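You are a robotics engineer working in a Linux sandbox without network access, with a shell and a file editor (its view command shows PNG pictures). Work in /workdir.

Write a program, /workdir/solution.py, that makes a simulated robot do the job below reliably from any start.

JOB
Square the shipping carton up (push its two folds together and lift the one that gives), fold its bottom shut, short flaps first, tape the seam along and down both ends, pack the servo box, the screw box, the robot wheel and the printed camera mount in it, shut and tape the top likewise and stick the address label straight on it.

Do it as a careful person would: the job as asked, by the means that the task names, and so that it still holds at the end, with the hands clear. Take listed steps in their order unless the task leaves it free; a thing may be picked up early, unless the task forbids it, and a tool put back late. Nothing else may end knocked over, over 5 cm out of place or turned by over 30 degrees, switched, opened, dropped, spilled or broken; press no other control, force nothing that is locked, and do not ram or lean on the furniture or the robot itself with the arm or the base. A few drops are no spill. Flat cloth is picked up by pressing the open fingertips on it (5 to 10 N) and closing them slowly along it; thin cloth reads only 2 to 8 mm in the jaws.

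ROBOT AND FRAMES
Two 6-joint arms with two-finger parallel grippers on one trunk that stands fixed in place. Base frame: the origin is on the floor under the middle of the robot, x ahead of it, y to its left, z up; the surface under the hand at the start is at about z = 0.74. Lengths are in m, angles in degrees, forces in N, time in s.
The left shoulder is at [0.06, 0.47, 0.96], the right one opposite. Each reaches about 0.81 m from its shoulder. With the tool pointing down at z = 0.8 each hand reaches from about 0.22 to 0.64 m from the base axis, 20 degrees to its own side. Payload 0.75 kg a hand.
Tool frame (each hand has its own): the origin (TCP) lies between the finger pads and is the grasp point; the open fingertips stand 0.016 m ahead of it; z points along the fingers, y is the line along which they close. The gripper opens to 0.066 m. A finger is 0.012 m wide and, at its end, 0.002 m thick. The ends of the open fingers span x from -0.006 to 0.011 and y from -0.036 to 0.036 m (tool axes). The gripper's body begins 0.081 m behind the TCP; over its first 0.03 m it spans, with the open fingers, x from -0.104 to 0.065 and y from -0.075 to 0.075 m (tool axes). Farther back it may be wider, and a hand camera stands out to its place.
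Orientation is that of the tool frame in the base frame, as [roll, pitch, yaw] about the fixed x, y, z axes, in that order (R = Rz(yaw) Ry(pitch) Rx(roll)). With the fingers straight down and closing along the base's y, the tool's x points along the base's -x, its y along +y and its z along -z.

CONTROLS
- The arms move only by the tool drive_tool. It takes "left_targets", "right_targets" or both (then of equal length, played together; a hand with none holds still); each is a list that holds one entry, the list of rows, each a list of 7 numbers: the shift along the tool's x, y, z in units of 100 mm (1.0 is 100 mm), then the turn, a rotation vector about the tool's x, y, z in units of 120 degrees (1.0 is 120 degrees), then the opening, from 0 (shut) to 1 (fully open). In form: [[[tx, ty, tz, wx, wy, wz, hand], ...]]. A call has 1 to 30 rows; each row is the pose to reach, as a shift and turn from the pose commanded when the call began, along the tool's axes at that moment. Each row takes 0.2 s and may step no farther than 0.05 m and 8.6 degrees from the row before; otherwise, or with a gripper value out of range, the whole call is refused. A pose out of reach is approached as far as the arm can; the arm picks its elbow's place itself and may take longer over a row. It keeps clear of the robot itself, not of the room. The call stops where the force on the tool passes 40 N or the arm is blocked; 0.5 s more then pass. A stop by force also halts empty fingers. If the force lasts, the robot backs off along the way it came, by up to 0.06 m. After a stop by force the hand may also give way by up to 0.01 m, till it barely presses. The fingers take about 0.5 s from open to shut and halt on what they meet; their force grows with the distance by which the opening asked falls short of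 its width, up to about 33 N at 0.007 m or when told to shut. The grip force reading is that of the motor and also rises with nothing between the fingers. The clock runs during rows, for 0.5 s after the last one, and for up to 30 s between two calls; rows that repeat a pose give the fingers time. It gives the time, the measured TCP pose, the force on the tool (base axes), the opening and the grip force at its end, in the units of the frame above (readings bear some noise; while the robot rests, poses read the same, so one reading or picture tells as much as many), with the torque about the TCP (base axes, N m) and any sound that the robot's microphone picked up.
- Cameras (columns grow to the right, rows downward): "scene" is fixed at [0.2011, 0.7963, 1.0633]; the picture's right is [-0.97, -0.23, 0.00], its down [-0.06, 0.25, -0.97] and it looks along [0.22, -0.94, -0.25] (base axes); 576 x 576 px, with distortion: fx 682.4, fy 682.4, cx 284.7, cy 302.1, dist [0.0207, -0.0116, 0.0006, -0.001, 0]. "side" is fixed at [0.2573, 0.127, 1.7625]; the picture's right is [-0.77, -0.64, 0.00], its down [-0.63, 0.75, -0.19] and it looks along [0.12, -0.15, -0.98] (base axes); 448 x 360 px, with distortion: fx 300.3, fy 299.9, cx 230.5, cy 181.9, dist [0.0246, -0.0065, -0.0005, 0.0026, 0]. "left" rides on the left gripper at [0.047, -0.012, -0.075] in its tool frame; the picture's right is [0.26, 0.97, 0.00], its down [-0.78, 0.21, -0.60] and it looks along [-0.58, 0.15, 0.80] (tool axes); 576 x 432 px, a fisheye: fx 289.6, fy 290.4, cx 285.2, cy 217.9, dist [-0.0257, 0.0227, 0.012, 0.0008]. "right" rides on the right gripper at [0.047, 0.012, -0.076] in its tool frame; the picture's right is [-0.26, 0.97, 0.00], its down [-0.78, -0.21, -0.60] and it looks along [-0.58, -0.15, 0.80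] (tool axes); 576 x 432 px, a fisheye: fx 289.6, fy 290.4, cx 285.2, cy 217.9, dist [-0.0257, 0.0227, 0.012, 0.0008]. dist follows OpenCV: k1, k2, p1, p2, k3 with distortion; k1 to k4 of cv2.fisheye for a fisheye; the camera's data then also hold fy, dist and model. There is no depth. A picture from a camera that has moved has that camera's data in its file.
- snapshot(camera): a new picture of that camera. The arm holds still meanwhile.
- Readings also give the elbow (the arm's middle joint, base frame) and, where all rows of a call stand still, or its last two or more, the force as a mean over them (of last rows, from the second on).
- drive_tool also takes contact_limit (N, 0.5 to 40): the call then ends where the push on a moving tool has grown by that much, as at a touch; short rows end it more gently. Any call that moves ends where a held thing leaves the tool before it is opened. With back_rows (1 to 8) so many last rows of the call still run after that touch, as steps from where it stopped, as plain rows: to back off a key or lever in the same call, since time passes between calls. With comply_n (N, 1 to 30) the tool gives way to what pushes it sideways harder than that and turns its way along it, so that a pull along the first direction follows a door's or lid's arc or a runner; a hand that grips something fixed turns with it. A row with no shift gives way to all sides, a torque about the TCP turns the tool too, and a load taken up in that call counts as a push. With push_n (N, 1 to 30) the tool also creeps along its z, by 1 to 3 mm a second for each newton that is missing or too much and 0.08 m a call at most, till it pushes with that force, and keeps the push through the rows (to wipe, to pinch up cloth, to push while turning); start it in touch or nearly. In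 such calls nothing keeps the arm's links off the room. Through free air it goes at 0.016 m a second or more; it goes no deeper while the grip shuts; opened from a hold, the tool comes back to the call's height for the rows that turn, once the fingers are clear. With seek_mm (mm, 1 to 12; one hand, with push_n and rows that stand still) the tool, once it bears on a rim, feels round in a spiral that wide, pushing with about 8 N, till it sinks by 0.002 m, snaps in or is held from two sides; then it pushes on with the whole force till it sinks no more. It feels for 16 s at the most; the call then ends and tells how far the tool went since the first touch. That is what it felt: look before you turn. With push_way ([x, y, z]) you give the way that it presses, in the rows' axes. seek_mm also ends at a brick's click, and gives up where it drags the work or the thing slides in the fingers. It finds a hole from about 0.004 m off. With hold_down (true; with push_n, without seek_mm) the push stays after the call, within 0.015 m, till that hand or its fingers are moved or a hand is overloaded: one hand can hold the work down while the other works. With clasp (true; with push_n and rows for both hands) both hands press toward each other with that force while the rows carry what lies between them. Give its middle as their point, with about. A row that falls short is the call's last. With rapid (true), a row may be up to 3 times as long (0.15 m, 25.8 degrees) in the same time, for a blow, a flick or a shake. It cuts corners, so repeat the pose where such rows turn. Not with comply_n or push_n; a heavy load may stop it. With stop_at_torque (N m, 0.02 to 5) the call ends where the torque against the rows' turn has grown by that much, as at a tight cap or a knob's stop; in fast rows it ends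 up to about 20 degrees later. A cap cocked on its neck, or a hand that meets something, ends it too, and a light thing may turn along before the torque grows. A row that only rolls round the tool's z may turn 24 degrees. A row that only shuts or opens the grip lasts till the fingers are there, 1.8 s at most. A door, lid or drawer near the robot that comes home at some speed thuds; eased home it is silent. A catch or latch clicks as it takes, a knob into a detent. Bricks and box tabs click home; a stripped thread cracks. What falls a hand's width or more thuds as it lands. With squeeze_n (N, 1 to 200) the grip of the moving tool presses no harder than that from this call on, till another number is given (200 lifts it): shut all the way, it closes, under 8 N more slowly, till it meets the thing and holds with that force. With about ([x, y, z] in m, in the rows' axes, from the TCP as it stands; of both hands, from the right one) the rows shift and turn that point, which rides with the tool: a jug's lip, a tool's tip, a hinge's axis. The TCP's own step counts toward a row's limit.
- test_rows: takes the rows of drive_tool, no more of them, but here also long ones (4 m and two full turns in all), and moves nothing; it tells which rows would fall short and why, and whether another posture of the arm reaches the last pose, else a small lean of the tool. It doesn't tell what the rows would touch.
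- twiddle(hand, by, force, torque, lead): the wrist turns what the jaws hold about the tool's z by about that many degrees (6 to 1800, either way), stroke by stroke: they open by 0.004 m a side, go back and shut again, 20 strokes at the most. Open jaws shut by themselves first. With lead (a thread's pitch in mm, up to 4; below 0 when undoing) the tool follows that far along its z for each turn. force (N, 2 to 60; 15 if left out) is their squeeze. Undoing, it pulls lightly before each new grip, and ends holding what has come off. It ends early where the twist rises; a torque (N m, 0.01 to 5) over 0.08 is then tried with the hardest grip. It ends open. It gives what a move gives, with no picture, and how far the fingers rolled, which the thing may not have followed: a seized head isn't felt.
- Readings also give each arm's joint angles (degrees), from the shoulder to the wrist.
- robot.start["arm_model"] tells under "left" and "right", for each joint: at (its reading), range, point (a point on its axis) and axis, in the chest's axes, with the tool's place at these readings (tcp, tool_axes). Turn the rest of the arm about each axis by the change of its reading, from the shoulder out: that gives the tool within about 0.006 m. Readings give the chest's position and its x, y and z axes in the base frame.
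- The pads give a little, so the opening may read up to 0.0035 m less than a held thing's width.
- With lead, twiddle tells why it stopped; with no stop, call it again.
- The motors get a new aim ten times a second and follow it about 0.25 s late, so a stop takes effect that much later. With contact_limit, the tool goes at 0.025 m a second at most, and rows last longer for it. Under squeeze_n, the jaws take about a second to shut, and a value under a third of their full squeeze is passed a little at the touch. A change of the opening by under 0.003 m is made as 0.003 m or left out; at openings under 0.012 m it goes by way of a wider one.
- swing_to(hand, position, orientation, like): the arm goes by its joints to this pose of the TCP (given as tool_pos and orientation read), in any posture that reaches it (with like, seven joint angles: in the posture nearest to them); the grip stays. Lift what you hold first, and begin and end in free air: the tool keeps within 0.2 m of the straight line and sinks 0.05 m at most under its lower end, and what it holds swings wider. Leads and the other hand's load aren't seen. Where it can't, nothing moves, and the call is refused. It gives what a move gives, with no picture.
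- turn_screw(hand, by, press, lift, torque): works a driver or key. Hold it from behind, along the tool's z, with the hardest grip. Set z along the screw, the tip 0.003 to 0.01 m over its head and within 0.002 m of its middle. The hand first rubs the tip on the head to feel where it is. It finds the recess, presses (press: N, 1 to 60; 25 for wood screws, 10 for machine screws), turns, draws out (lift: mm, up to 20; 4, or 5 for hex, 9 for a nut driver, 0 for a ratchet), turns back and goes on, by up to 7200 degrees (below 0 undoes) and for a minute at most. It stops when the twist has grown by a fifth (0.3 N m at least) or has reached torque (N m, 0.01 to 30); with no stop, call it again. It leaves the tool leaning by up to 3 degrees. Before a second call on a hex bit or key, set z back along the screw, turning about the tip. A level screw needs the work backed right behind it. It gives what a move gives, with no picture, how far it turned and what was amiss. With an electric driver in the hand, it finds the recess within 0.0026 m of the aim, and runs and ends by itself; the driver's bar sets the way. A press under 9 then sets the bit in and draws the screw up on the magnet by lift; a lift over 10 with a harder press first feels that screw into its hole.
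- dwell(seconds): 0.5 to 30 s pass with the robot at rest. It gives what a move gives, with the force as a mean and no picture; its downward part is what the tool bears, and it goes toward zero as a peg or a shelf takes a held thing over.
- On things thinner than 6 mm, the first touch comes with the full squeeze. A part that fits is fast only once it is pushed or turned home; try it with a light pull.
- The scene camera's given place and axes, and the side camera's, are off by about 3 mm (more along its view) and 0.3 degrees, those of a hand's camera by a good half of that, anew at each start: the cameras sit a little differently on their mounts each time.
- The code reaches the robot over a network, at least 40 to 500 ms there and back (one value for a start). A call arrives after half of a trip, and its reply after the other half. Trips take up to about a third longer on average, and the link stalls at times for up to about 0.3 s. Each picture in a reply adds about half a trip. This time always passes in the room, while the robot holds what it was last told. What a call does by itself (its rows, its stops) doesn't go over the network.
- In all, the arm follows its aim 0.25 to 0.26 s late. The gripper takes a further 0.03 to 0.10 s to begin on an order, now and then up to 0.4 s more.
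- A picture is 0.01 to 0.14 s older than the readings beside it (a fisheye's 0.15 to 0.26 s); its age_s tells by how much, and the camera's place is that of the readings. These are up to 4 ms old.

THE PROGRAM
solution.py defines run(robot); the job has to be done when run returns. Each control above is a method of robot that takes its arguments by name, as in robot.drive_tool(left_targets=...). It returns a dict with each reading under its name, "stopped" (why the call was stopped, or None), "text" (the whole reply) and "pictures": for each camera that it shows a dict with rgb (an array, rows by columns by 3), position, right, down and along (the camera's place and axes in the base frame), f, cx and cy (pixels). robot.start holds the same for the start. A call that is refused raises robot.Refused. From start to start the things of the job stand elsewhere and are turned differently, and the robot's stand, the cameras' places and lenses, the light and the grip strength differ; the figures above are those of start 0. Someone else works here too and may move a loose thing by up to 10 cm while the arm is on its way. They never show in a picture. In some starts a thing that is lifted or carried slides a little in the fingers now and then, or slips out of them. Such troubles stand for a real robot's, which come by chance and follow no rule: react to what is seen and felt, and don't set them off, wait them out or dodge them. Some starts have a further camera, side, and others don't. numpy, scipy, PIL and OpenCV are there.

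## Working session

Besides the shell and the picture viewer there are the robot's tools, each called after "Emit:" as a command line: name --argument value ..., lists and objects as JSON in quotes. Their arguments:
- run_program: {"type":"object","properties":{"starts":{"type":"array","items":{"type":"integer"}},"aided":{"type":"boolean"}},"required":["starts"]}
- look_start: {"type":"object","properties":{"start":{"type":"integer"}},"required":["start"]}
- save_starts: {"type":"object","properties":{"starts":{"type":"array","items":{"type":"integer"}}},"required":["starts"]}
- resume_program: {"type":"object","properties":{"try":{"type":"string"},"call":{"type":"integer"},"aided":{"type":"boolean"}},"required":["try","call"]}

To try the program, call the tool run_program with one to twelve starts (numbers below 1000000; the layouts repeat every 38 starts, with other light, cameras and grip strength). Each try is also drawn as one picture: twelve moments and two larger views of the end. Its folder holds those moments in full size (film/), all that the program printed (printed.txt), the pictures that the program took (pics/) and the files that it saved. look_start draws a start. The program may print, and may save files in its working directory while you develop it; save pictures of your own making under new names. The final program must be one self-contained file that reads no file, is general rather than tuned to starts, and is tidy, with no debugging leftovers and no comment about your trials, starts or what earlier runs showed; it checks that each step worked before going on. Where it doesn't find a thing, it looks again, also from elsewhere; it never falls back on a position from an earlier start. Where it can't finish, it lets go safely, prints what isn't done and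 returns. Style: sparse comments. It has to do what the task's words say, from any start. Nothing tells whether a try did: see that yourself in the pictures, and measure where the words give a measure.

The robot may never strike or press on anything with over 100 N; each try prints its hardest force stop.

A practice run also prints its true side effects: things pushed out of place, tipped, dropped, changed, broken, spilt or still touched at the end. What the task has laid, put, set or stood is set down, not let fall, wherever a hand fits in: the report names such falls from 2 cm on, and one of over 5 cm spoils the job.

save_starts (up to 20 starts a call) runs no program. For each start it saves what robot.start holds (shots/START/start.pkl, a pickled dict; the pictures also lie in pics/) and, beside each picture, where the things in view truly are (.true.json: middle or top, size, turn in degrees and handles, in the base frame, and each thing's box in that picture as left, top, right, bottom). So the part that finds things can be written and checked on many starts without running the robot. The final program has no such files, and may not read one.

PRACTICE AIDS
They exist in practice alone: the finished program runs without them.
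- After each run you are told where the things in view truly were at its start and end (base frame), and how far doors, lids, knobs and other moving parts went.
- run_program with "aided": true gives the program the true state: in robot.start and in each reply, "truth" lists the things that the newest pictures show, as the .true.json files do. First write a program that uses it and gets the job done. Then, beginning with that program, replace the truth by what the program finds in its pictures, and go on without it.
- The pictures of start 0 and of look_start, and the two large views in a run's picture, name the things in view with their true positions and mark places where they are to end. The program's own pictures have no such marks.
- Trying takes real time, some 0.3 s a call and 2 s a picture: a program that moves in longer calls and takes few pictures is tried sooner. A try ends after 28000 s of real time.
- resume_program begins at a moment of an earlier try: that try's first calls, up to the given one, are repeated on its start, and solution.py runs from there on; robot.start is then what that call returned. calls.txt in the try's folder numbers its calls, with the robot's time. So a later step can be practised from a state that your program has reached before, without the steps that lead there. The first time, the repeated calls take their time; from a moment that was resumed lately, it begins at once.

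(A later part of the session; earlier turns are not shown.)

```bash
cd /workdir; ls; ls src exp old; cat mk.sh; wc -l src/*.py
```

```text
__pycache__
armfit.py
calib.py
calib2.py
calib3.py
calib4.py
chk.py
col.py
dims.py
exp
lay.py
mk.sh
old
pics
runs
sag.py
sag2.py
shots
solution.py
src
start0
stiff.py
tab.py
tools.py
v
exp:
e1.py
e10.py
e11.py
e12.py
e13.py
e14.py
e15.py
e16.py
e17.py
e18.py
e19.py
e2.py
e20.py
e21.py
e3.py
e4.py
e5.py
e6.py
e7.py
e8.py
e9.py
util.py

old:
chk.py
src1
tools.py

src:
bot.py
cam.py
dbg.py
kin.py
see.py
shapes.py
#!/bin/bash
# mk.sh file... : builds solution.py from parts (bare names are src/NAME.py)
cd /workdir; : > solution.py
for f in "$@"; do if [ -f "$f" ]; then cat "$f"; else cat src/$f.py; fi >> solution.py; done
python3 -m py_compile solution.py
  159 src/bot.py
  102 src/cam.py
   33 src/dbg.py
  163 src/kin.py
  142 src/see.py
   31 src/shapes.py
  630 total
```

```bash
cd /workdir; cat src/kin.py src/cam.py src/bot.py src/dbg.py exp/e21.py
```

```text
import copy
import math

import cv2
import numpy as np
from scipy.spatial.transform import Rotation as Rot

X, Y, Z = np.eye(3)
LEFT, RIGHT = 1, -1
TABLE = 0.74


class Failed(Exception):
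    pass


# ---------------------------------------------------------------- geometry

def vec(*a):
    return np.array(a, float)


def norm(v):
    return float(np.linalg.norm(v))


def unit(v):
    return np.asarray(v, float) / norm(v)


def flat(v):
    return vec(v[0], v[1], 0)


def sin(deg):
    return math.sin(math.radians(deg))


def cos(deg):
    return math.cos(math.radians(deg))


def spun(rotvec):
    return cv2.Rodrigues(np.asarray(rotvec, float))[0]


def turn(axis, deg):
    return spun(unit(axis) * math.radians(deg))


def heading(deg):
    return vec(cos(deg), sin(deg), 0)


def bearing(v):
    return math.degrees(math.atan2(v[1], v[0]))


def slant(way, dip):
    return unit(way) * cos(dip) - Z * sin(dip)


def wrap(deg, period=360):
    return (deg + period / 2) % period - period / 2


def rotvec(R):
    return Rot.from_matrix(R).as_rotvec()


def angle_between(Ra, Rb):
    return math.degrees(math.acos(np.clip((np.trace(Ra.T @ Rb) - 1) / 2, -1, 1)))


def frame(z, x=None, y=None):
    z = unit(z)
    if x is not None:
        x = unit(x - z * (z @ x))
        return np.column_stack([x, np.cross(z, x), z])
    y = unit(y - z * (z @ y))
    return np.column_stack([np.cross(y, z), y, z])


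def pointing(azimuth, dip, roll=0):
    """Tool axes with the jaws level and the camera underneath, then rolled."""
    return frame(slant(heading(azimuth), dip), y=heading(azimuth + 90)) @ turn(Z, roll)


# -------------------------------------------------------------- kinematics

UPPER, FORE, HAND, CRANK = 0.30594, 0.3, 0.2, math.atan2(0.06, 0.3)
Q_LOW, Q_HIGH = vec(-175, -104, 14, -175, -105, -175), vec(175, 70, 178, 175, 126, 175)
MIRROR = {LEFT: np.diag([1.0, -1.0, 1.0]), RIGHT: np.eye(3)}
FLANGE = turn(Y, 90)


def shoulder(side):
    return vec(0.06, 0.47 * side, 0.96)


def links(side, q):
    """Shoulder, elbow, wrist and TCP, and the tool's axes."""
    a, M = np.radians(q), MIRROR[side]
    R = spun(Z * a[0])
    elbow = R @ spun(Y * (a[1] + CRANK)) @ Z * UPPER
    R = R @ spun(Y * (a[1] + a[2] - math.pi / 2))
    wrist = elbow + R[:, 0] * FORE
    R = R @ spun(X * a[3]) @ spun(Y * a[4]) @ spun(X * a[5]) @ FLANGE
    return np.array([0 * Z, elbow, wrist, wrist + R[:, 2] * HAND]) @ M + shoulder(side), M @ R @ M


def forward(side, q):
    points, R = links(side, q)
    return points[3], R


def inverse(side, p, R):
    """Both wrist postures for a pose, not checked against the limits."""
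    M = MIRROR[side]
    R = M @ R @ M
    w = M @ (p - shoulder(side)) - R[:, 2] * HAND
    d = norm(w)
    if not 0.05 < d < UPPER + FORE - 1e-4:
        return []
    bend = math.acos((d * d - UPPER ** 2 - FORE ** 2) / (2 * UPPER * FORE))
    lean = math.atan2(norm(w[:2]), w[2]) - math.atan2(FORE * math.sin(bend), UPPER + FORE * math.cos(bend))
    q = [math.atan2(w[1], w[0]), lean - CRANK, bend + CRANK]
    W = (spun(Z * q[0]) @ spun(Y * (q[1] + q[2] - math.pi / 2))).T @ R @ FLANGE.T
    b = math.acos(np.clip(W[0, 0], -1, 1))
    a, c = math.atan2(W[1, 0], -W[2, 0]), math.atan2(W[0, 1], W[0, 2])
    return [wrap(np.degrees(q + [a, b, c])), wrap(np.degrees(q + [a + math.pi, -b, c + math.pi]))]


def margin(q):
    return np.minimum(q - Q_LOW, Q_HIGH - q).min()


def follow(side, q, p, R):
    """The posture for a pose that continues from q, or None."""
    return min((q + wrap(s - q) for s in inverse(side, p, R)), key=lambda s: np.abs(s - q).sum(), default=None)


def posture(side, poses):
    """The joint angles from which a path is followed best, and the least margin on it."""
    best = None, -np.inf
    for first in inverse(side, *poses[0][:2]):
        q, least = first, np.inf
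        for pose in poses:
            q = follow(side, q, *pose[:2])
            if q is None:
                return None, -np.inf
            least = min(least, margin(q), abs(q[4]) - 5)
        best = max(best, (first, least), key=lambda b: b[1])
    return best


def torques(side, q, push):
    """Joint torques that carry the arm and push with a force at the TCP."""
    def work(q):
        points, R = links(side, q)
        return 6.9 * points[1, 2] + 8.8 * points[2, 2] + 7.8 * (points[3] + R @ vec(-0.015, 0, -0.115))[2] + push @ points[3]
    now = work(q)
    return np.array([work(q + step) - now for step in np.eye(6) * 0.01]) / math.radians(0.01)


# ----------------------------------------------------------------- cameras

def ramp(x, low, high):
    return np.clip((x - low) / (high - low), 0, 1)


COLOURS = {
    'card': lambda a, b, v: (ramp(0.58 * a - 0.81 * b, 0.12, 0.24) * ramp(0.81 * a + 0.7 * b, 0.12, 0.06)
                             * ramp(a + 0.25 * b, -0.02, 0.04) * ramp(v, -2.3, -1.9)),
    'blue': lambda a, b, v: ramp(b - a, 0.25, 0.55) * ramp(b, 0.1, 0.25) * ramp(v, -1.6, -1.2),
    'green': lambda a, b, v: ramp(np.minimum(-a, -b), 0.12, 0.3) * ramp(v, -2.2, -1.8),
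    'yellow': lambda a, b, v: ramp(-b, 0.5, 0.8) * ramp(a + 0.03 * b, 0.24, 0.17) * ramp(a, -0.1, 0.0) * ramp(v, -1.6, -1.2),
    'orange': lambda a, b, v: ramp(-b, 0.4, 0.6) * ramp(a, 0.26, 0.36) * ramp(v, -1.8, -1.3),
    'red': lambda a, b, v: ramp(a, 0.5, 0.7) * ramp(b + 0.2 * a, -0.14, -0.04) * ramp(v, -2.0, -1.5),
    'dark': lambda a, b, v: ramp(v, -0.55, -0.85) * ramp(np.hypot(a, b) + 0.08 * v, 0.16, 0.08),
    'pale': lambda a, b, v: ramp(v, -0.55, -0.3) * ramp(np.hypot(a, b), 0.22, 0.12),
}


class Shot:
    """A picture with its camera, its colours measured against the pale table top."""

    def __init__(self, pic, white=None, arm=None):
        self.rgb, self.arm = np.asarray(pic['rgb']), arm
        self.eye = vec(*pic['position'])
        self.axes = Rot.from_matrix(np.column_stack([pic['right'], pic['down'], pic['along']])).as_matrix()
        self.f, self.c = vec(pic['f'], pic.get('fy', pic['f'])), vec(pic['cx'], pic['cy'])
        self.fisheye = pic.get('model') == 'fisheye'
        self.k = np.r_[np.ravel(pic.get('dist', ())), np.zeros(5)][:5]
        if arm:
            self.angles = arm.angles
            p, R = forward(arm.side, arm.angles)
            self.mount = R.T @ (self.eye - p), R.T @ self.axes
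            self.place(arm.faults)
        self.log = np.log(cv2.GaussianBlur(self.rgb.astype(np.float32), (0, 0), 0.7) + 4)
        self.balance(white)
        self.maps = {}

    def place(self, faults):
        p, R = forward(self.arm.side, self.angles + faults[:6])
        self.eye, self.axes = p + R @ (self.mount[0] + faults[6:9]), R @ spun(faults[9:]) @ self.mount[1]
        return self

    def balance(self, white):
        px = self.project(grid((0.28, 0.66), (-0.7, 0.35), 0.008))
        log = self.at(self.log, px)[self.inside(px)]
        if len(log) < 500:
            log = self.log[::4, ::4].reshape(-1, 3)
        tint = log[:, [0, 2]] - log[:, [1]]
        pale = (log[:, 2] >= np.percentile(log[:, 2], 75)) & (log.max(1) < 5.53)
        if white is not None:
            pale &= np.linalg.norm(tint - white, axis=1) < 0.1
        self.white = np.median(tint[pale], 0) if pale.sum() > 30 else vec(0.03, -0.07) if white is None else white
        self.a, self.b = (self.log[..., i] - self.log[..., 1] - w for i, w in zip((0, 2), self.white))
        level = np.median(log[pale, 1]) if pale.sum() > 30 else np.percentile(self.log[..., 1], 85)
        self.light = self.log[..., 1] + np.maximum(np.maximum(self.a, self.b), 0) - level

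    def colour(self, name):
        if name not in self.maps:
            self.maps[name] = COLOURS[name](self.a, self.b, self.light).astype(np.float32)
        return self.maps[name]

    def project(self, points):
        q, k = (points - self.eye) @ self.axes, self.k
        if self.fisheye:
            r = np.hypot(q[..., 0], q[..., 1]) + 1e-12
            t = np.minimum(np.arctan2(r, q[..., 2]), 1.45)
            return q[..., :2] * (t * np.polyval([*k[3::-1], 1], t * t) / r)[..., None] * self.f + self.c
        x, y = (np.clip(q[..., i] / np.maximum(q[..., 2], 1e-3), -1.5, 1.5) for i in (0, 1))
        r2 = x * x + y * y
        g = 1 + r2 * (k[0] + r2 * (k[1] + r2 * k[4]))
        return np.stack([x * g + 2 * k[2] * x * y + k[3] * (r2 + 2 * x * x),
                         y * g + k[2] * (r2 + 2 * y * y) + 2 * k[3] * x * y], -1) * self.f + self.c

    def rays(self, px):
        d = (px - self.c) / self.f
        if self.fisheye:
            r = t = np.minimum(np.linalg.norm(d, axis=-1), 1.3) + 1e-12
            for _ in range(6):
                t = r / np.polyval([*self.k[3::-1], 1], t * t)
            q = np.concatenate([d * (np.sin(t) / r)[..., None], np.cos(t)[..., None]], -1)
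        else:
            d = cv2.undistortPoints(d.reshape(-1, 1, 2), np.eye(3), self.k).reshape(d.shape)
            q = np.concatenate([d, np.ones(d.shape[:-1] + (1,))], -1)
        return q / np.linalg.norm(q, axis=-1, keepdims=True) @ self.axes.T

    def at(self, image, px):
        maps = px.astype(np.float32).reshape(len(px), -1, 2)
        out = cv2.remap(image, maps[..., 0], maps[..., 1], cv2.INTER_LINEAR, borderMode=cv2.BORDER_REPLICATE)
        return out.reshape(px.shape[:-1] + image.shape[2:])

    def inside(self, px):
        h, w = self.rgb.shape[:2]
        ok = (px[..., 0] > 4) & (px[..., 0] < w - 5) & (px[..., 1] > 4) & (px[..., 1] < h - 5)
        return ok & (np.linalg.norm(px - self.c, axis=-1) < 310) if self.fisheye else ok


def grid(xs, ys, pitch, z=TABLE):
    x, y = np.meshgrid(np.arange(*xs, pitch), np.arange(*ys, pitch), indexing='ij')
    return np.stack([x, y, np.full_like(x, z)], -1)


# -------------------------------------------------------------------- arms

YIELD = vec(0.65, 0.121, 0.095, 0.35, 0.3, 1.0)
DRAG, DRAG_PER_TORQUE = vec(0.13, 0.17, 0.46, 0.17, 0.2, 0.25), vec(0, 0.07, 0, 0.3, 0, 0)
FAULTS = np.r_[2.0, 0.4, 0.4, 4.0, 2.0, 2.0, [0.002] * 3, [0.003] * 3]
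OPEN = 0.066


def between(a, b, t):
    return a[0] + (b[0] - a[0]) * t, a[1] @ spun(rotvec(a[1].T @ b[1]) * t), a[2] + (b[2] - a[2]) * t


class Arm:
    """One arm in true coordinates: it allows for its joints' offsets, sag and friction."""

    def __init__(self, side, reply):
        self.side, self.name = side, 'left' if side == LEFT else 'right'
        self.faults = np.zeros(12)
        self.way, self.trim, self.push = np.zeros(6), np.zeros(6), np.zeros(3)
        self.read(reply)
        self.opening = self.gap
        self.rest()

    def read(self, reply):
        R = Rot.from_euler('xyz', reply[self.name + '_orientation'], degrees=True).as_matrix()
        self.reading = vec(*reply[self.name + '_tool_pos']), R
        rough = np.delete(vec(*reply[self.name + '_joint angles']), 2)
        fine = follow(self.side, rough, *self.reading)
        self.angles = fine if fine is not None and np.abs(fine - rough).max() < 0.3 else rough
        self.gap, self.force = reply[self.name + '_finger_gap'], vec(*reply[self.name + '_ft_force'])

    def rest(self):
        self.sent, self.goal, self.aim = self.reading, self.pose, self.q
        self.trim = np.zeros(6)

    @property
    def q(self):
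        return self.angles + self.faults[:6]

    @property
    def pose(self):
        return forward(self.side, self.q)

    @property
    def short(self):
        return self.goal[0] - self.pose[0]

    def command(self, p, R):
        """What to send so that the tool comes to a pose."""
        q = follow(self.side, self.aim, p, R)
        if q is None or margin(q) < -3:
            raise Failed('the %s hand cannot reach %s' % (self.name, np.round(p, 2)))
        self.way = np.clip(self.way + (q - self.aim) / 0.15, -1, 1)
        self.trim = self.trim * math.exp(-norm(q - self.aim) / 150)
        self.aim, self.goal = q, (p, R)
        load = torques(self.side, q, self.push)
        q = q - self.faults[:6] + YIELD * load + self.way * (DRAG + DRAG_PER_TORQUE * np.abs(load)) + self.trim
        q[2] = max(q[2], 13)
        return forward(self.side, q)

    def correct(self, gain=1.0, most=6.0):
        error = self.aim - self.q
        error[np.abs(error) < 0.1] = 0
        self.way = np.where(error * self.way < 0, np.sign(error), self.way)
        self.trim = np.clip(self.trim + gain * error, -most, most)


class Robot:
    def __init__(self, robot):
        self.api = robot
        self.left, self.right = self.arms = Arm(LEFT, robot.start), Arm(RIGHT, robot.start)
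        self.fixed = [name for name in robot.start['pictures'] if name not in ('left', 'right')]
        self.heard, self.stopped, self.white = '', None, {}

    def take(self, reply):
        for arm in self.arms:
            arm.read(reply)
        self.heard += ' '.join(line for line in reply['text'].split('\n') if line.startswith('heard')) + ' '
        return reply

    def move(self, ways, step=0.04, spin=7.0, **options):
        """Takes each arm through its waypoints (place, axes, opening); None keeps a value."""
        self.heard = ''
        now = {arm: (*arm.goal, arm.opening) for arm in ways}
        rows = {arm: [] for arm in ways}
        for k in range(max(map(len, ways.values()))):
            then = {}
            for arm, way in ways.items():
                point = (tuple(way[min(k, len(way) - 1)]) + (None,) * 3)[:3]
                then[arm] = tuple(old if new is None else new for old, new in zip(now[arm], point))
            n = max(max(norm(then[arm][0] - now[arm][0]) / step, angle_between(then[arm][1], now[arm][1]) / spin) for arm in ways)
            n = max(1, math.ceil(n - 1e-6))
            for arm in ways:
                rows[arm] += [between(now[arm], then[arm], (i + 1) / n) for i in range(n)]
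            now = then
        kept = {arm: dict(vars(arm)) for arm in ways}
        try:
            rows = {arm: [(*arm.command(p, R), gap) for p, R, gap in way] for arm, way in rows.items()}
        except Failed:
            for arm in ways:
                vars(arm).update(kept[arm])
            raise
        return self.play(rows, **options)

    def play(self, rows, **options):
        last = {arm: (*arm.sent, arm.opening) for arm in rows}
        steps = []
        for poses in zip(*rows.values()):
            poses = dict(zip(rows, poses))
            n = math.ceil(max(max(norm(poses[arm][0] - last[arm][0]) / 0.0495, angle_between(poses[arm][1], last[arm][1]) / 8.5, 1)
                              for arm in rows))
            steps += [{arm: between(last[arm], poses[arm], (i + 1) / n) for arm in rows} for i in range(n)]
            last = poses
        size = math.ceil(len(steps) / math.ceil(len(steps) / 30))
        for i in range(0, len(steps), size):
            part, targets = steps[i:i + size], {}
            for arm in rows:
                p0, R0 = arm.sent
                targets[arm.name + '_targets'] = [[
                    [*map(float, R0.T @ (p - p0) * 10), *map(float, np.degrees(rotvec(R0.T @ R)) / 120), float(np.clip(gap / OPEN, 0, 1))]
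                    for p, R, gap in (s[arm] for s in part)]]
            reply = self.take(self.api.drive_tool(**targets, **options))
            self.stopped = reply['stopped']
            for arm in rows:
                *arm.sent, arm.opening = part[-1][arm]
                if self.stopped:
                    arm.rest()
                elif arm.name + ' hand out of reach' in reply['text']:
                    arm.sent = arm.reading
            if self.stopped:
                return False
        return True

    def settle(self, *arms, within=0.002, tries=2):
        for _ in range(tries):
            off = [arm for arm in arms if norm(arm.short) > within]
            if off:
                for arm in off:
                    arm.correct()
                self.move({arm: [()] for arm in off})

    def grip(self, arm, opening, **options):
        return self.move({arm: [(None, None, opening)] * 2}, **options)

    def wait(self, seconds):
        self.take(self.api.dwell(seconds=seconds))

    def swing(self, arm, q):
        arm.aim = q
        p, R = arm.command(*forward(arm.side, q))
        self.take(self.api.swing_to(hand=arm.name, position=p.tolist(), like=np.insert(q, 2, 0).tolist(),
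                                    orientation=Rot.from_matrix(R).as_euler('xyz', degrees=True).tolist()))
        arm.sent = p, R

    def look(self, arm):
        pic = self.take(self.api.snapshot(camera=arm.name))['pictures'][arm.name]
        return Shot(pic, self.white.get(arm.name), arm)


import json as _json, pickle as _pickle, os as _os, time as _time
np.set_printoptions(precision=4, suppress=True, linewidth=200)
_take, _look = Robot.take, Robot.look
SHOTS = []


def _keep(self, reply):
    self.last = {k: v for k, v in reply.items() if k != 'pictures'}
    self.calls = getattr(self, 'calls', 0) + 1
    with open('log.jsonl', 'a') as f:
        r = _take(self, reply)
        f.write(_json.dumps({'n': self.calls, 't': reply['time_s'], 'heard': self.heard.strip(), 'stopped': reply.get('stopped'), 'truth': reply.get('truth'), 'pic': list(reply.get('pictures') or ()),
                             **{a.name: {'angles': a.angles.tolist(), 'faults': a.faults.tolist(), 'aim': a.aim.tolist(), 'short': a.short.tolist(), 'gap': a.gap, 'force': a.force.tolist(), 'grip': reply[a.name + '_gripper_force']} for a in self.arms}}) + '\n')
    return r


Robot.take = _keep


def truth(bot, cams=()):
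    for c in cams:
        bot.take(bot.api.snapshot(camera=c))
    return {t['name'].replace('shipping carton ', ''): t for t in bot.last.get('truth') or []}


def say(bot, *a):
    print('%.0f' % bot.last['time_s'], *a)


def mm(v):
    return (np.asarray(v) * 1000).round().astype(int)


SURVEY = (((0.34, 0.10, 1.03), (-25, 95, 0), (0.32, -0.47, 1.05), (0, 95, 0)),
          ((0.33, 0.24, 1.05), (-10, 102, 0), (0.36, -0.22, 1.06), (0, 104, 0)),
          ((0.42, 0.14, 1.0), (-90, 62, 0), (0.42, -0.33, 1.0), (90, 66, 0)),
          ((0.30, 0.12, 1.02), (-10, 66, 0), (0.30, -0.25, 1.02), (5, 68, 0)))


def run(robot):
    bot = Robot(robot)
    for pl, rl, pr, rr in SURVEY:
        bot.move({bot.left: [(vec(*pl), pointing(*rl))], bot.right: [(vec(*pr), pointing(*rr))]})
        print(*[mm(a.short) for a in bot.arms], end=' | ')
        for a in bot.arms:
            bot.look(a)
    say(bot)
```

```bash
cd /workdir; cat src/see.py src/shapes.py tools.py tab.py; python3 tab.py | head -50
```

```text
def ramp(x, low, high):
    return np.clip((x - low) / (high - low), 0, 1)


class Shot(View):
    """A picture sorted into colours, measured against the pale table top."""

    def __init__(self, pic, white=None):
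        super().__init__(pic)
        self.log = np.log(cv2.GaussianBlur(self.rgb.astype(np.float32), (0, 0), 0.7) + 4)
        a, b = self.log[..., 0] - self.log[..., 1], self.log[..., 2] - self.log[..., 1]
        least = self.log.min(2)
        pale = (least >= np.percentile(least, 70)) & (np.hypot(a - 0.03, b + 0.07) < 0.22) & (self.rgb.max(2) < 250)
        if white is None:
            white = (np.median(a[pale]), np.median(b[pale])) if pale.sum() > 500 else (0.03, -0.07)
        self.white = white
        self.a, self.b = a - white[0], b - white[1]
        self.light = self.log.max(2) - np.percentile(self.log.max(2), 85)
        self.maps = {}

    def colour(self, name):
        if name not in self.maps:
            self.maps[name] = COLOURS[name](self.a, self.b, self.light).astype(np.float32)
        return self.maps[name]

    def at(self, image, px):
        px = px.astype(np.float32)
        flat = px.reshape(len(px), -1, 2)
        out = cv2.remap(image, flat[..., 0], flat[..., 1], cv2.INTER_LINEAR, borderMode=cv2.BORDER_REPLICATE)
        return out.reshape(px.shape[:-1] + image.shape[2:])

    def inside(self, px, border=4):
        h, w = self.rgb.shape[:2]
        ok = (px[..., 0] > border) & (px[..., 0] < w - border) & (px[..., 1] > border) & (px[..., 1] < h - border)
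        return ok & (np.linalg.norm(px - self.c, axis=-1) < 315) if self.fisheye else ok


COLOURS = {
    'card': lambda a, b, v: (ramp(0.58 * a - 0.81 * b, 0.12, 0.24) * ramp(0.81 * a + 0.58 * b + 0.12 * b, 0.12, 0.06)
                             * ramp(a + 0.25 * b, -0.02, 0.04) * ramp(v, -2.3, -1.9)),
    'blue': lambda a, b, v: ramp(b - a, 0.25, 0.55) * ramp(b, 0.1, 0.25) * ramp(v, -2.2, -1.7),
    'green': lambda a, b, v: ramp(np.minimum(-a, -b), 0.12, 0.3) * ramp(v, -2.4, -1.9),
    'yellow': lambda a, b, v: ramp(-b, 0.45, 0.8) * ramp(a + 0.05 * b, 0.26, 0.18) * ramp(a, -0.1, 0.0) * ramp(v, -1.6, -1.2),
    'orange': lambda a, b, v: ramp(-b, 0.4, 0.6) * ramp(a, 0.26, 0.36) * ramp(v, -1.8, -1.3),
    'red': lambda a, b, v: ramp(a, 0.5, 0.7) * ramp(b + 0.2 * a, -0.14, -0.04) * ramp(v, -2.0, -1.5),
    'dark': lambda a, b, v: ramp(v, -0.65, -0.95) * ramp(np.hypot(a, b) + 0.08 * v, 0.16, 0.08),
    'pale': lambda a, b, v: ramp(v, -0.6, -0.35) * ramp(np.hypot(a, b), 0.22, 0.12),
}


def panel(corner, first, second):
    return np.array([corner, first, second])


def block(centre, axes, size):
    """The six faces of a cuboid."""
    e = (axes * np.asarray(size)).T
    low = centre - e.sum(0) / 2
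    return np.array([[low + k * e[i], e[i - 1], e[i - 2]] for i in range(3) for k in (0, 1)])


def hits(eye, rays, faces):
    """Distance along each ray to each face, infinite where it misses."""
    n = np.cross(faces[:, 1], faces[:, 2])
    nn = (n * n).sum(1)[:, None]
    first, second = np.cross(faces[:, 2], n) / nn, np.cross(n, faces[:, 1]) / nn
    rel = eye - faces[:, 0]
    t = -(rel * n).sum(1) / (rays @ n.T + 1e-15)
    s, r = (rel * first).sum(1) + t * (rays @ first.T), (rel * second).sum(1) + t * (rays @ second.T)
    return np.where((t > 0) & (s >= 0) & (s <= 1) & (r >= 0) & (r <= 1), t, np.inf)


class Edges:
    """Points on those edges of a set of faces that a camera can see."""

    def __init__(self, shot, faces, spacing, creases=True, only=None):
        index, place, way = [], [], []
        for i in range(len(faces)) if only is None else only:
            for k in (0, 1):
                n = max(1, round(np.linalg.norm(faces[i, 1 + k]) / spacing))
                for side in (0, 1):
                    for t in (np.arange(n) + 0.5) / n:
                        index.append(i)
                        place.append((1, t, side) if k == 0 else (1, side, t))
                        way.append(1 + k)
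        self.index, self.place = np.array(index), np.array(place)
        points = self.points(faces)
        px = shot.project(points)
        along = shot.project(points + faces[self.index, way] * 1e-3) - px
        normal = np.column_stack([along[:, 1], -along[:, 0]]) / (np.linalg.norm(along, axis=1)[:, None] + 1e-12)
        depth = np.linalg.norm(points - shot.eye, axis=1)
        seen = hits(shot.eye, (points - shot.eye) / depth[:, None], faces).min(1) > depth - 0.004
        seen &= shot.inside(px) & ((points - shot.eye) @ shot.axes[:, 2] > 0.2 * depth)
        fore, aft = (hits(shot.eye, shot.rays(px + k * normal), faces) for k in (3.5, -3.5))
        free = [np.isinf(t.min(1)) for t in (fore, aft)]
        outline = free[0] != free[1]
        near = [hits(shot.eye, shot.rays(px + k * normal), faces).min(1) for k in (0.7, -0.7)]
        outline &= np.isinf(np.where(free[0], *near))
        n = np.cross(faces[:, 1], faces[:, 2])
        n /= np.linalg.norm(n, axis=1)[:, None]
        bent = np.abs((n[fore.argmin(1)] * n[aft.argmin(1)]).sum(1)) < 0.85
        keep = seen & (outline | (creases & bent & ~free[0] & ~free[1]))
        normal[free[1]] *= -1
        self.index, self.place, self.px, self.normal, self.outline = (
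            v[keep] for v in (self.index, self.place, px, normal, outline))

    def points(self, faces):
        return np.einsum('ij,ijk->ik', self.place, faces[self.index])

    def search(self, shot, colour, reach):
        """For each point the likeliest edge across it: where it lies and how sure that is."""
        k = np.arange(-reach - 4, reach + 4.1)
        line = self.px[:, None] + k[None, :, None] * self.normal[:, None]
        log, own, dark = shot.at(shot.log, line), shot.at(shot.colour(colour), line), shot.at(shot.colour('dark'), line)
        step = np.linalg.norm(log[:, 2:] - log[:, :-2], axis=2)
        before, step, after = step[:, 2:-4], step[:, 3:-3], step[:, 4:-2]
        inner, outer = np.maximum(own[:, :-8], own[:, 1:-7]), np.minimum(own[:, 8:], own[:, 7:-1])
        hidden = np.maximum(dark[:, 8:], dark[:, :-8]) * (colour != 'dark')
        fits = np.where(self.outline[:, None], inner * (1 - 0.8 * outer), 0.5 * inner * outer) * (1 - hidden)
        score = fits * np.tanh(step / 0.25) * (step >= before) * (step > after) * shot.inside(line[:, 4:-4])
        best = (score * np.exp(-0.7 * (k[4:-4] / reach) ** 2)).argmax(1)
        pick = (np.arange(len(best)), best)
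        shift = k[4:-4][best] + 0.5 * (before[pick] - after[pick]) / np.minimum(before[pick] - 2 * step[pick] + after[pick], -1e-6)
        self.found, self.sure = self.px + shift[:, None] * self.normal, score[pick]
        self.shift, self.open = shift, hidden[:, reach] < 0.5
        return self

    def misses(self, view, faces):
        return ((view.project(self.points(faces)) - self.found) * self.normal).sum(1)


def solve(residual, x, sigma, scale, weight, x0, rounds=3):
    """Robust least squares with a prior on x."""
    for _ in range(rounds):
        r = residual(x)
        J = np.column_stack([(residual(x + d) - r) for d in np.diag(sigma) * 1e-3]) * 1e3
        w = weight / (1 + (r / scale) ** 2)
        H = J.T @ (J * w[:, None]) + np.eye(len(x))
        x = x - sigma * np.linalg.solve(H, J.T @ (w * r) + (x - x0) / sigma)
    return x, sigma * np.sqrt(np.diag(np.linalg.inv(H)))


TABLE = 0.74
LONG, WIDE, TALL, FLAP, CARD = 0.21, 0.15, 0.101, 0.0755, 0.0035


def carton(origin, axes, square=90.0, near=(0, 0, 0, 0), far=(0, 0, 0, 0)):
    """Walls, then the flaps at +z (near) and at -z (far), each in the order -y, +x, +y, -x; z runs through the tube."""
    slope = heading(square)
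    corner = -(LONG * X + WIDE * slope) / 2
    walls, flaps = [], {1: [], -1: []}
    for i, (way, length) in enumerate(((X, LONG), (slope, WIDE), (-X, LONG), (-slope, WIDE))):
        out = np.cross(way, Z)
        high = TALL / 2 - 0.004 * (i % 2)
        lap = CARD * math.sin(math.radians(square))
        walls.append([corner + CARD * out - lap * way - high * Z, (length + 2 * lap) * way, 2 * high * Z])
        for end, angles in ((1, near), (-1, far)):
            c, s = math.cos(math.radians(angles[i])), math.sin(math.radians(angles[i]))
            flaps[end].append([corner + CARD * 0.75 * (out * c + end * Z * s) + 0.002 * way + end * high * Z,
                               (length - 0.004) * way, FLAP * (end * Z * c - out * s)])
        corner = corner + length * way
    faces = np.array(walls + flaps[1] + flaps[-1]) @ axes.T
    faces[:, 0] += origin
    return faces


def lying(a, yaw, square):
    """Origin and axes of the tube on its front wall, whose middle is at a."""
    u = heading(yaw)
    centre = vec(a[0], a[1], TABLE + CARD) + WIDE / 2 * (u * math.cos(math.radians(square)) + Z * math.sin(math.radians(square)))
    return centre, np.column_stack([u, Z, np.cross(u, Z)])
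import cv2, numpy as np, json, pickle, glob, os, sys
for _f in os.environ.get('PARTS','kin cam bot see shapes').split(): exec(compile(open('/workdir/src/%s.py'%_f).read(),'/workdir/src/%s.py'%_f,'exec'))
np.set_printoptions(precision=4, suppress=True, linewidth=200)
def mm(v): return (np.asarray(v)*1000).round().astype(int)
def mont(files, out='v/a.png', cols=3, scale=1.0, labels=None):
    ims=[cv2.imread(f) if isinstance(f,str) else f for f in files]
    ims=[cv2.resize(i,None,fx=scale,fy=scale,interpolation=cv2.INTER_CUBIC if scale>1 else cv2.INTER_AREA) if scale!=1 else i.copy() for i in ims]
    h=max(i.shape[0] for i in ims); w=max(i.shape[1] for i in ims)
    rows=(len(ims)+cols-1)//cols
    M=np.zeros((rows*h,cols*w,3),np.uint8)
    for k,i in enumerate(ims):
        if labels: cv2.putText(i,str(labels[k]),(4,16),cv2.FONT_HERSHEY_SIMPLEX,0.5,(0,255,255),1)
        M[(k//cols)*h:(k//cols)*h+i.shape[0],(k%cols)*w:(k%cols)*w+i.shape[1]]=i
    cv2.imwrite(out,M)
def loadpic(f):
    j=json.load(open(f[:-4]+'.json')); j['rgb']=cv2.imread(f)[...,::-1].copy(); return j
def runs(n):
    return sorted(glob.glob('/workdir/runs/%03d_*'%n),key=lambda d:int(''.join(c for c in d.split('start')[-1] if c.isdigit())))
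def last(): return max(int(os.path.basename(d).split('_')[0]) for d in glob.glob('/workdir/runs/*'))
def log(d): return [json.loads(l) for l in open(d+'/log.jsonl')]
def fakearm(side,angles=None,faults=None):
    a=Arm.__new__(Arm); a.side=side; a.name='left' if side==LEFT else 'right'; a.faults=np.zeros(12) if faults is None else np.array(faults); a.angles=None if angles is None else np.array(angles); return a
def picfiles(d): return [f for f in sorted(glob.glob(d+'/pics/*.png'),key=lambda f:int(os.path.basename(f).split('_')[0])) if not os.path.basename(f).startswith('000')]
def shots(d,arms=None,sel=None):
    """(shot, log entry) of each picture of a run"""
    L=[j for j in log(d) if j['pic']]; F=picfiles(d); F=F[len(F)-len(L):]; out=[]; white={}
    for k,(f,j) in enumerate(zip(F,L)):
        if sel is not None and k not in sel and k-len(L) not in sel: continue
        n=j['pic'][0]; a=None
        if n in ('left','right'):
            a=arms[n] if arms else fakearm(LEFT if n=='left' else RIGHT,faults=j[n]['faults']); a.angles=np.array(j[n]['angles'])
        s=Shot(loadpic(f),j.get('white',{}).get(n) and np.array(j['white'][n]),a); s.file=f; out.append((s,j))
    return out
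def things(js):
    T={}
    for j in js:
        for t in j['truth'] or []: T[t['name'].replace('shipping carton ','')]=t
    return T
def pics(d,cams=('',),out='v/a.png',cols=4,scale=0.7,sel=None,crop=None):
    f=[x for x in picfiles(d) if any(c in os.path.basename(x) for c in cams)]
    if sel is not None: f=f[sel] if isinstance(sel,slice) else [f[i] for i in sel]
    ims=[cv2.imread(x) for x in f]
    if crop: ims=[i[crop[1]:crop[3],crop[0]:crop[2]] for i in ims]
    mont(ims,out,cols,scale,[os.path.basename(x)[:-4] for x in f]); print(d,len(f))
def ik(side,p,R): return [(q.round(0),round(margin(q))) for q in inverse(side,p,R)]
from tools import *
names=set()
for i in range(38):
    T={}
    for f in glob.glob(f'shots/{i}/pics/*.true.json'):
        for t in json.load(open(f))['things']:
            T[t['name']]=t; names.add(t['name'])
    s=pickle.load(open(f'shots/{i}/start.pkl','rb'))
    c=T.get('shipping carton',{})
    def g(n):
        t=T.get(n)
        return '%.2f %5.2f %4d'%(t['centre'][0],t['centre'][1],t.get('yaw',0)) if t else '   --          '
    ins=T.get('shipping carton inside')
    print('%2d'%i,g('shipping carton'),c.get('size'),c.get('foot_top_z',[0])[0],'|L',g('address label'),'|',g('servo box'),'|',g('screw box'),'|',g('robot wheel'),'|',g('printed camera mount'), len(s['pictures']), s['left_tool_pos'][:2])
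print(names)Traceback (most recent call last):
  File "/workdir/tab.py", line 1, in <module>
    from tools import *
  File "/workdir/tools.py", line 2, in <module>
    for _f in os.environ.get('PARTS','kin cam bot see shapes').split(): exec(compile(open('/workdir/src/%s.py'%_f).read(),'/workdir/src/%s.py'%_f,'exec'))
                                                                        ~~~~^^^^^^^^^^^^^^^^^^^^^^^^^^^^^^^^^^^^^^^^^^^^^^^^^^^^^^^^^^^^^^^^^^^^^^^^^^^^^^
  File "/workdir/src/see.py", line 7, in <module>
    class Shot(View):
               ^^^^
NameError: name 'View' is not defined
```

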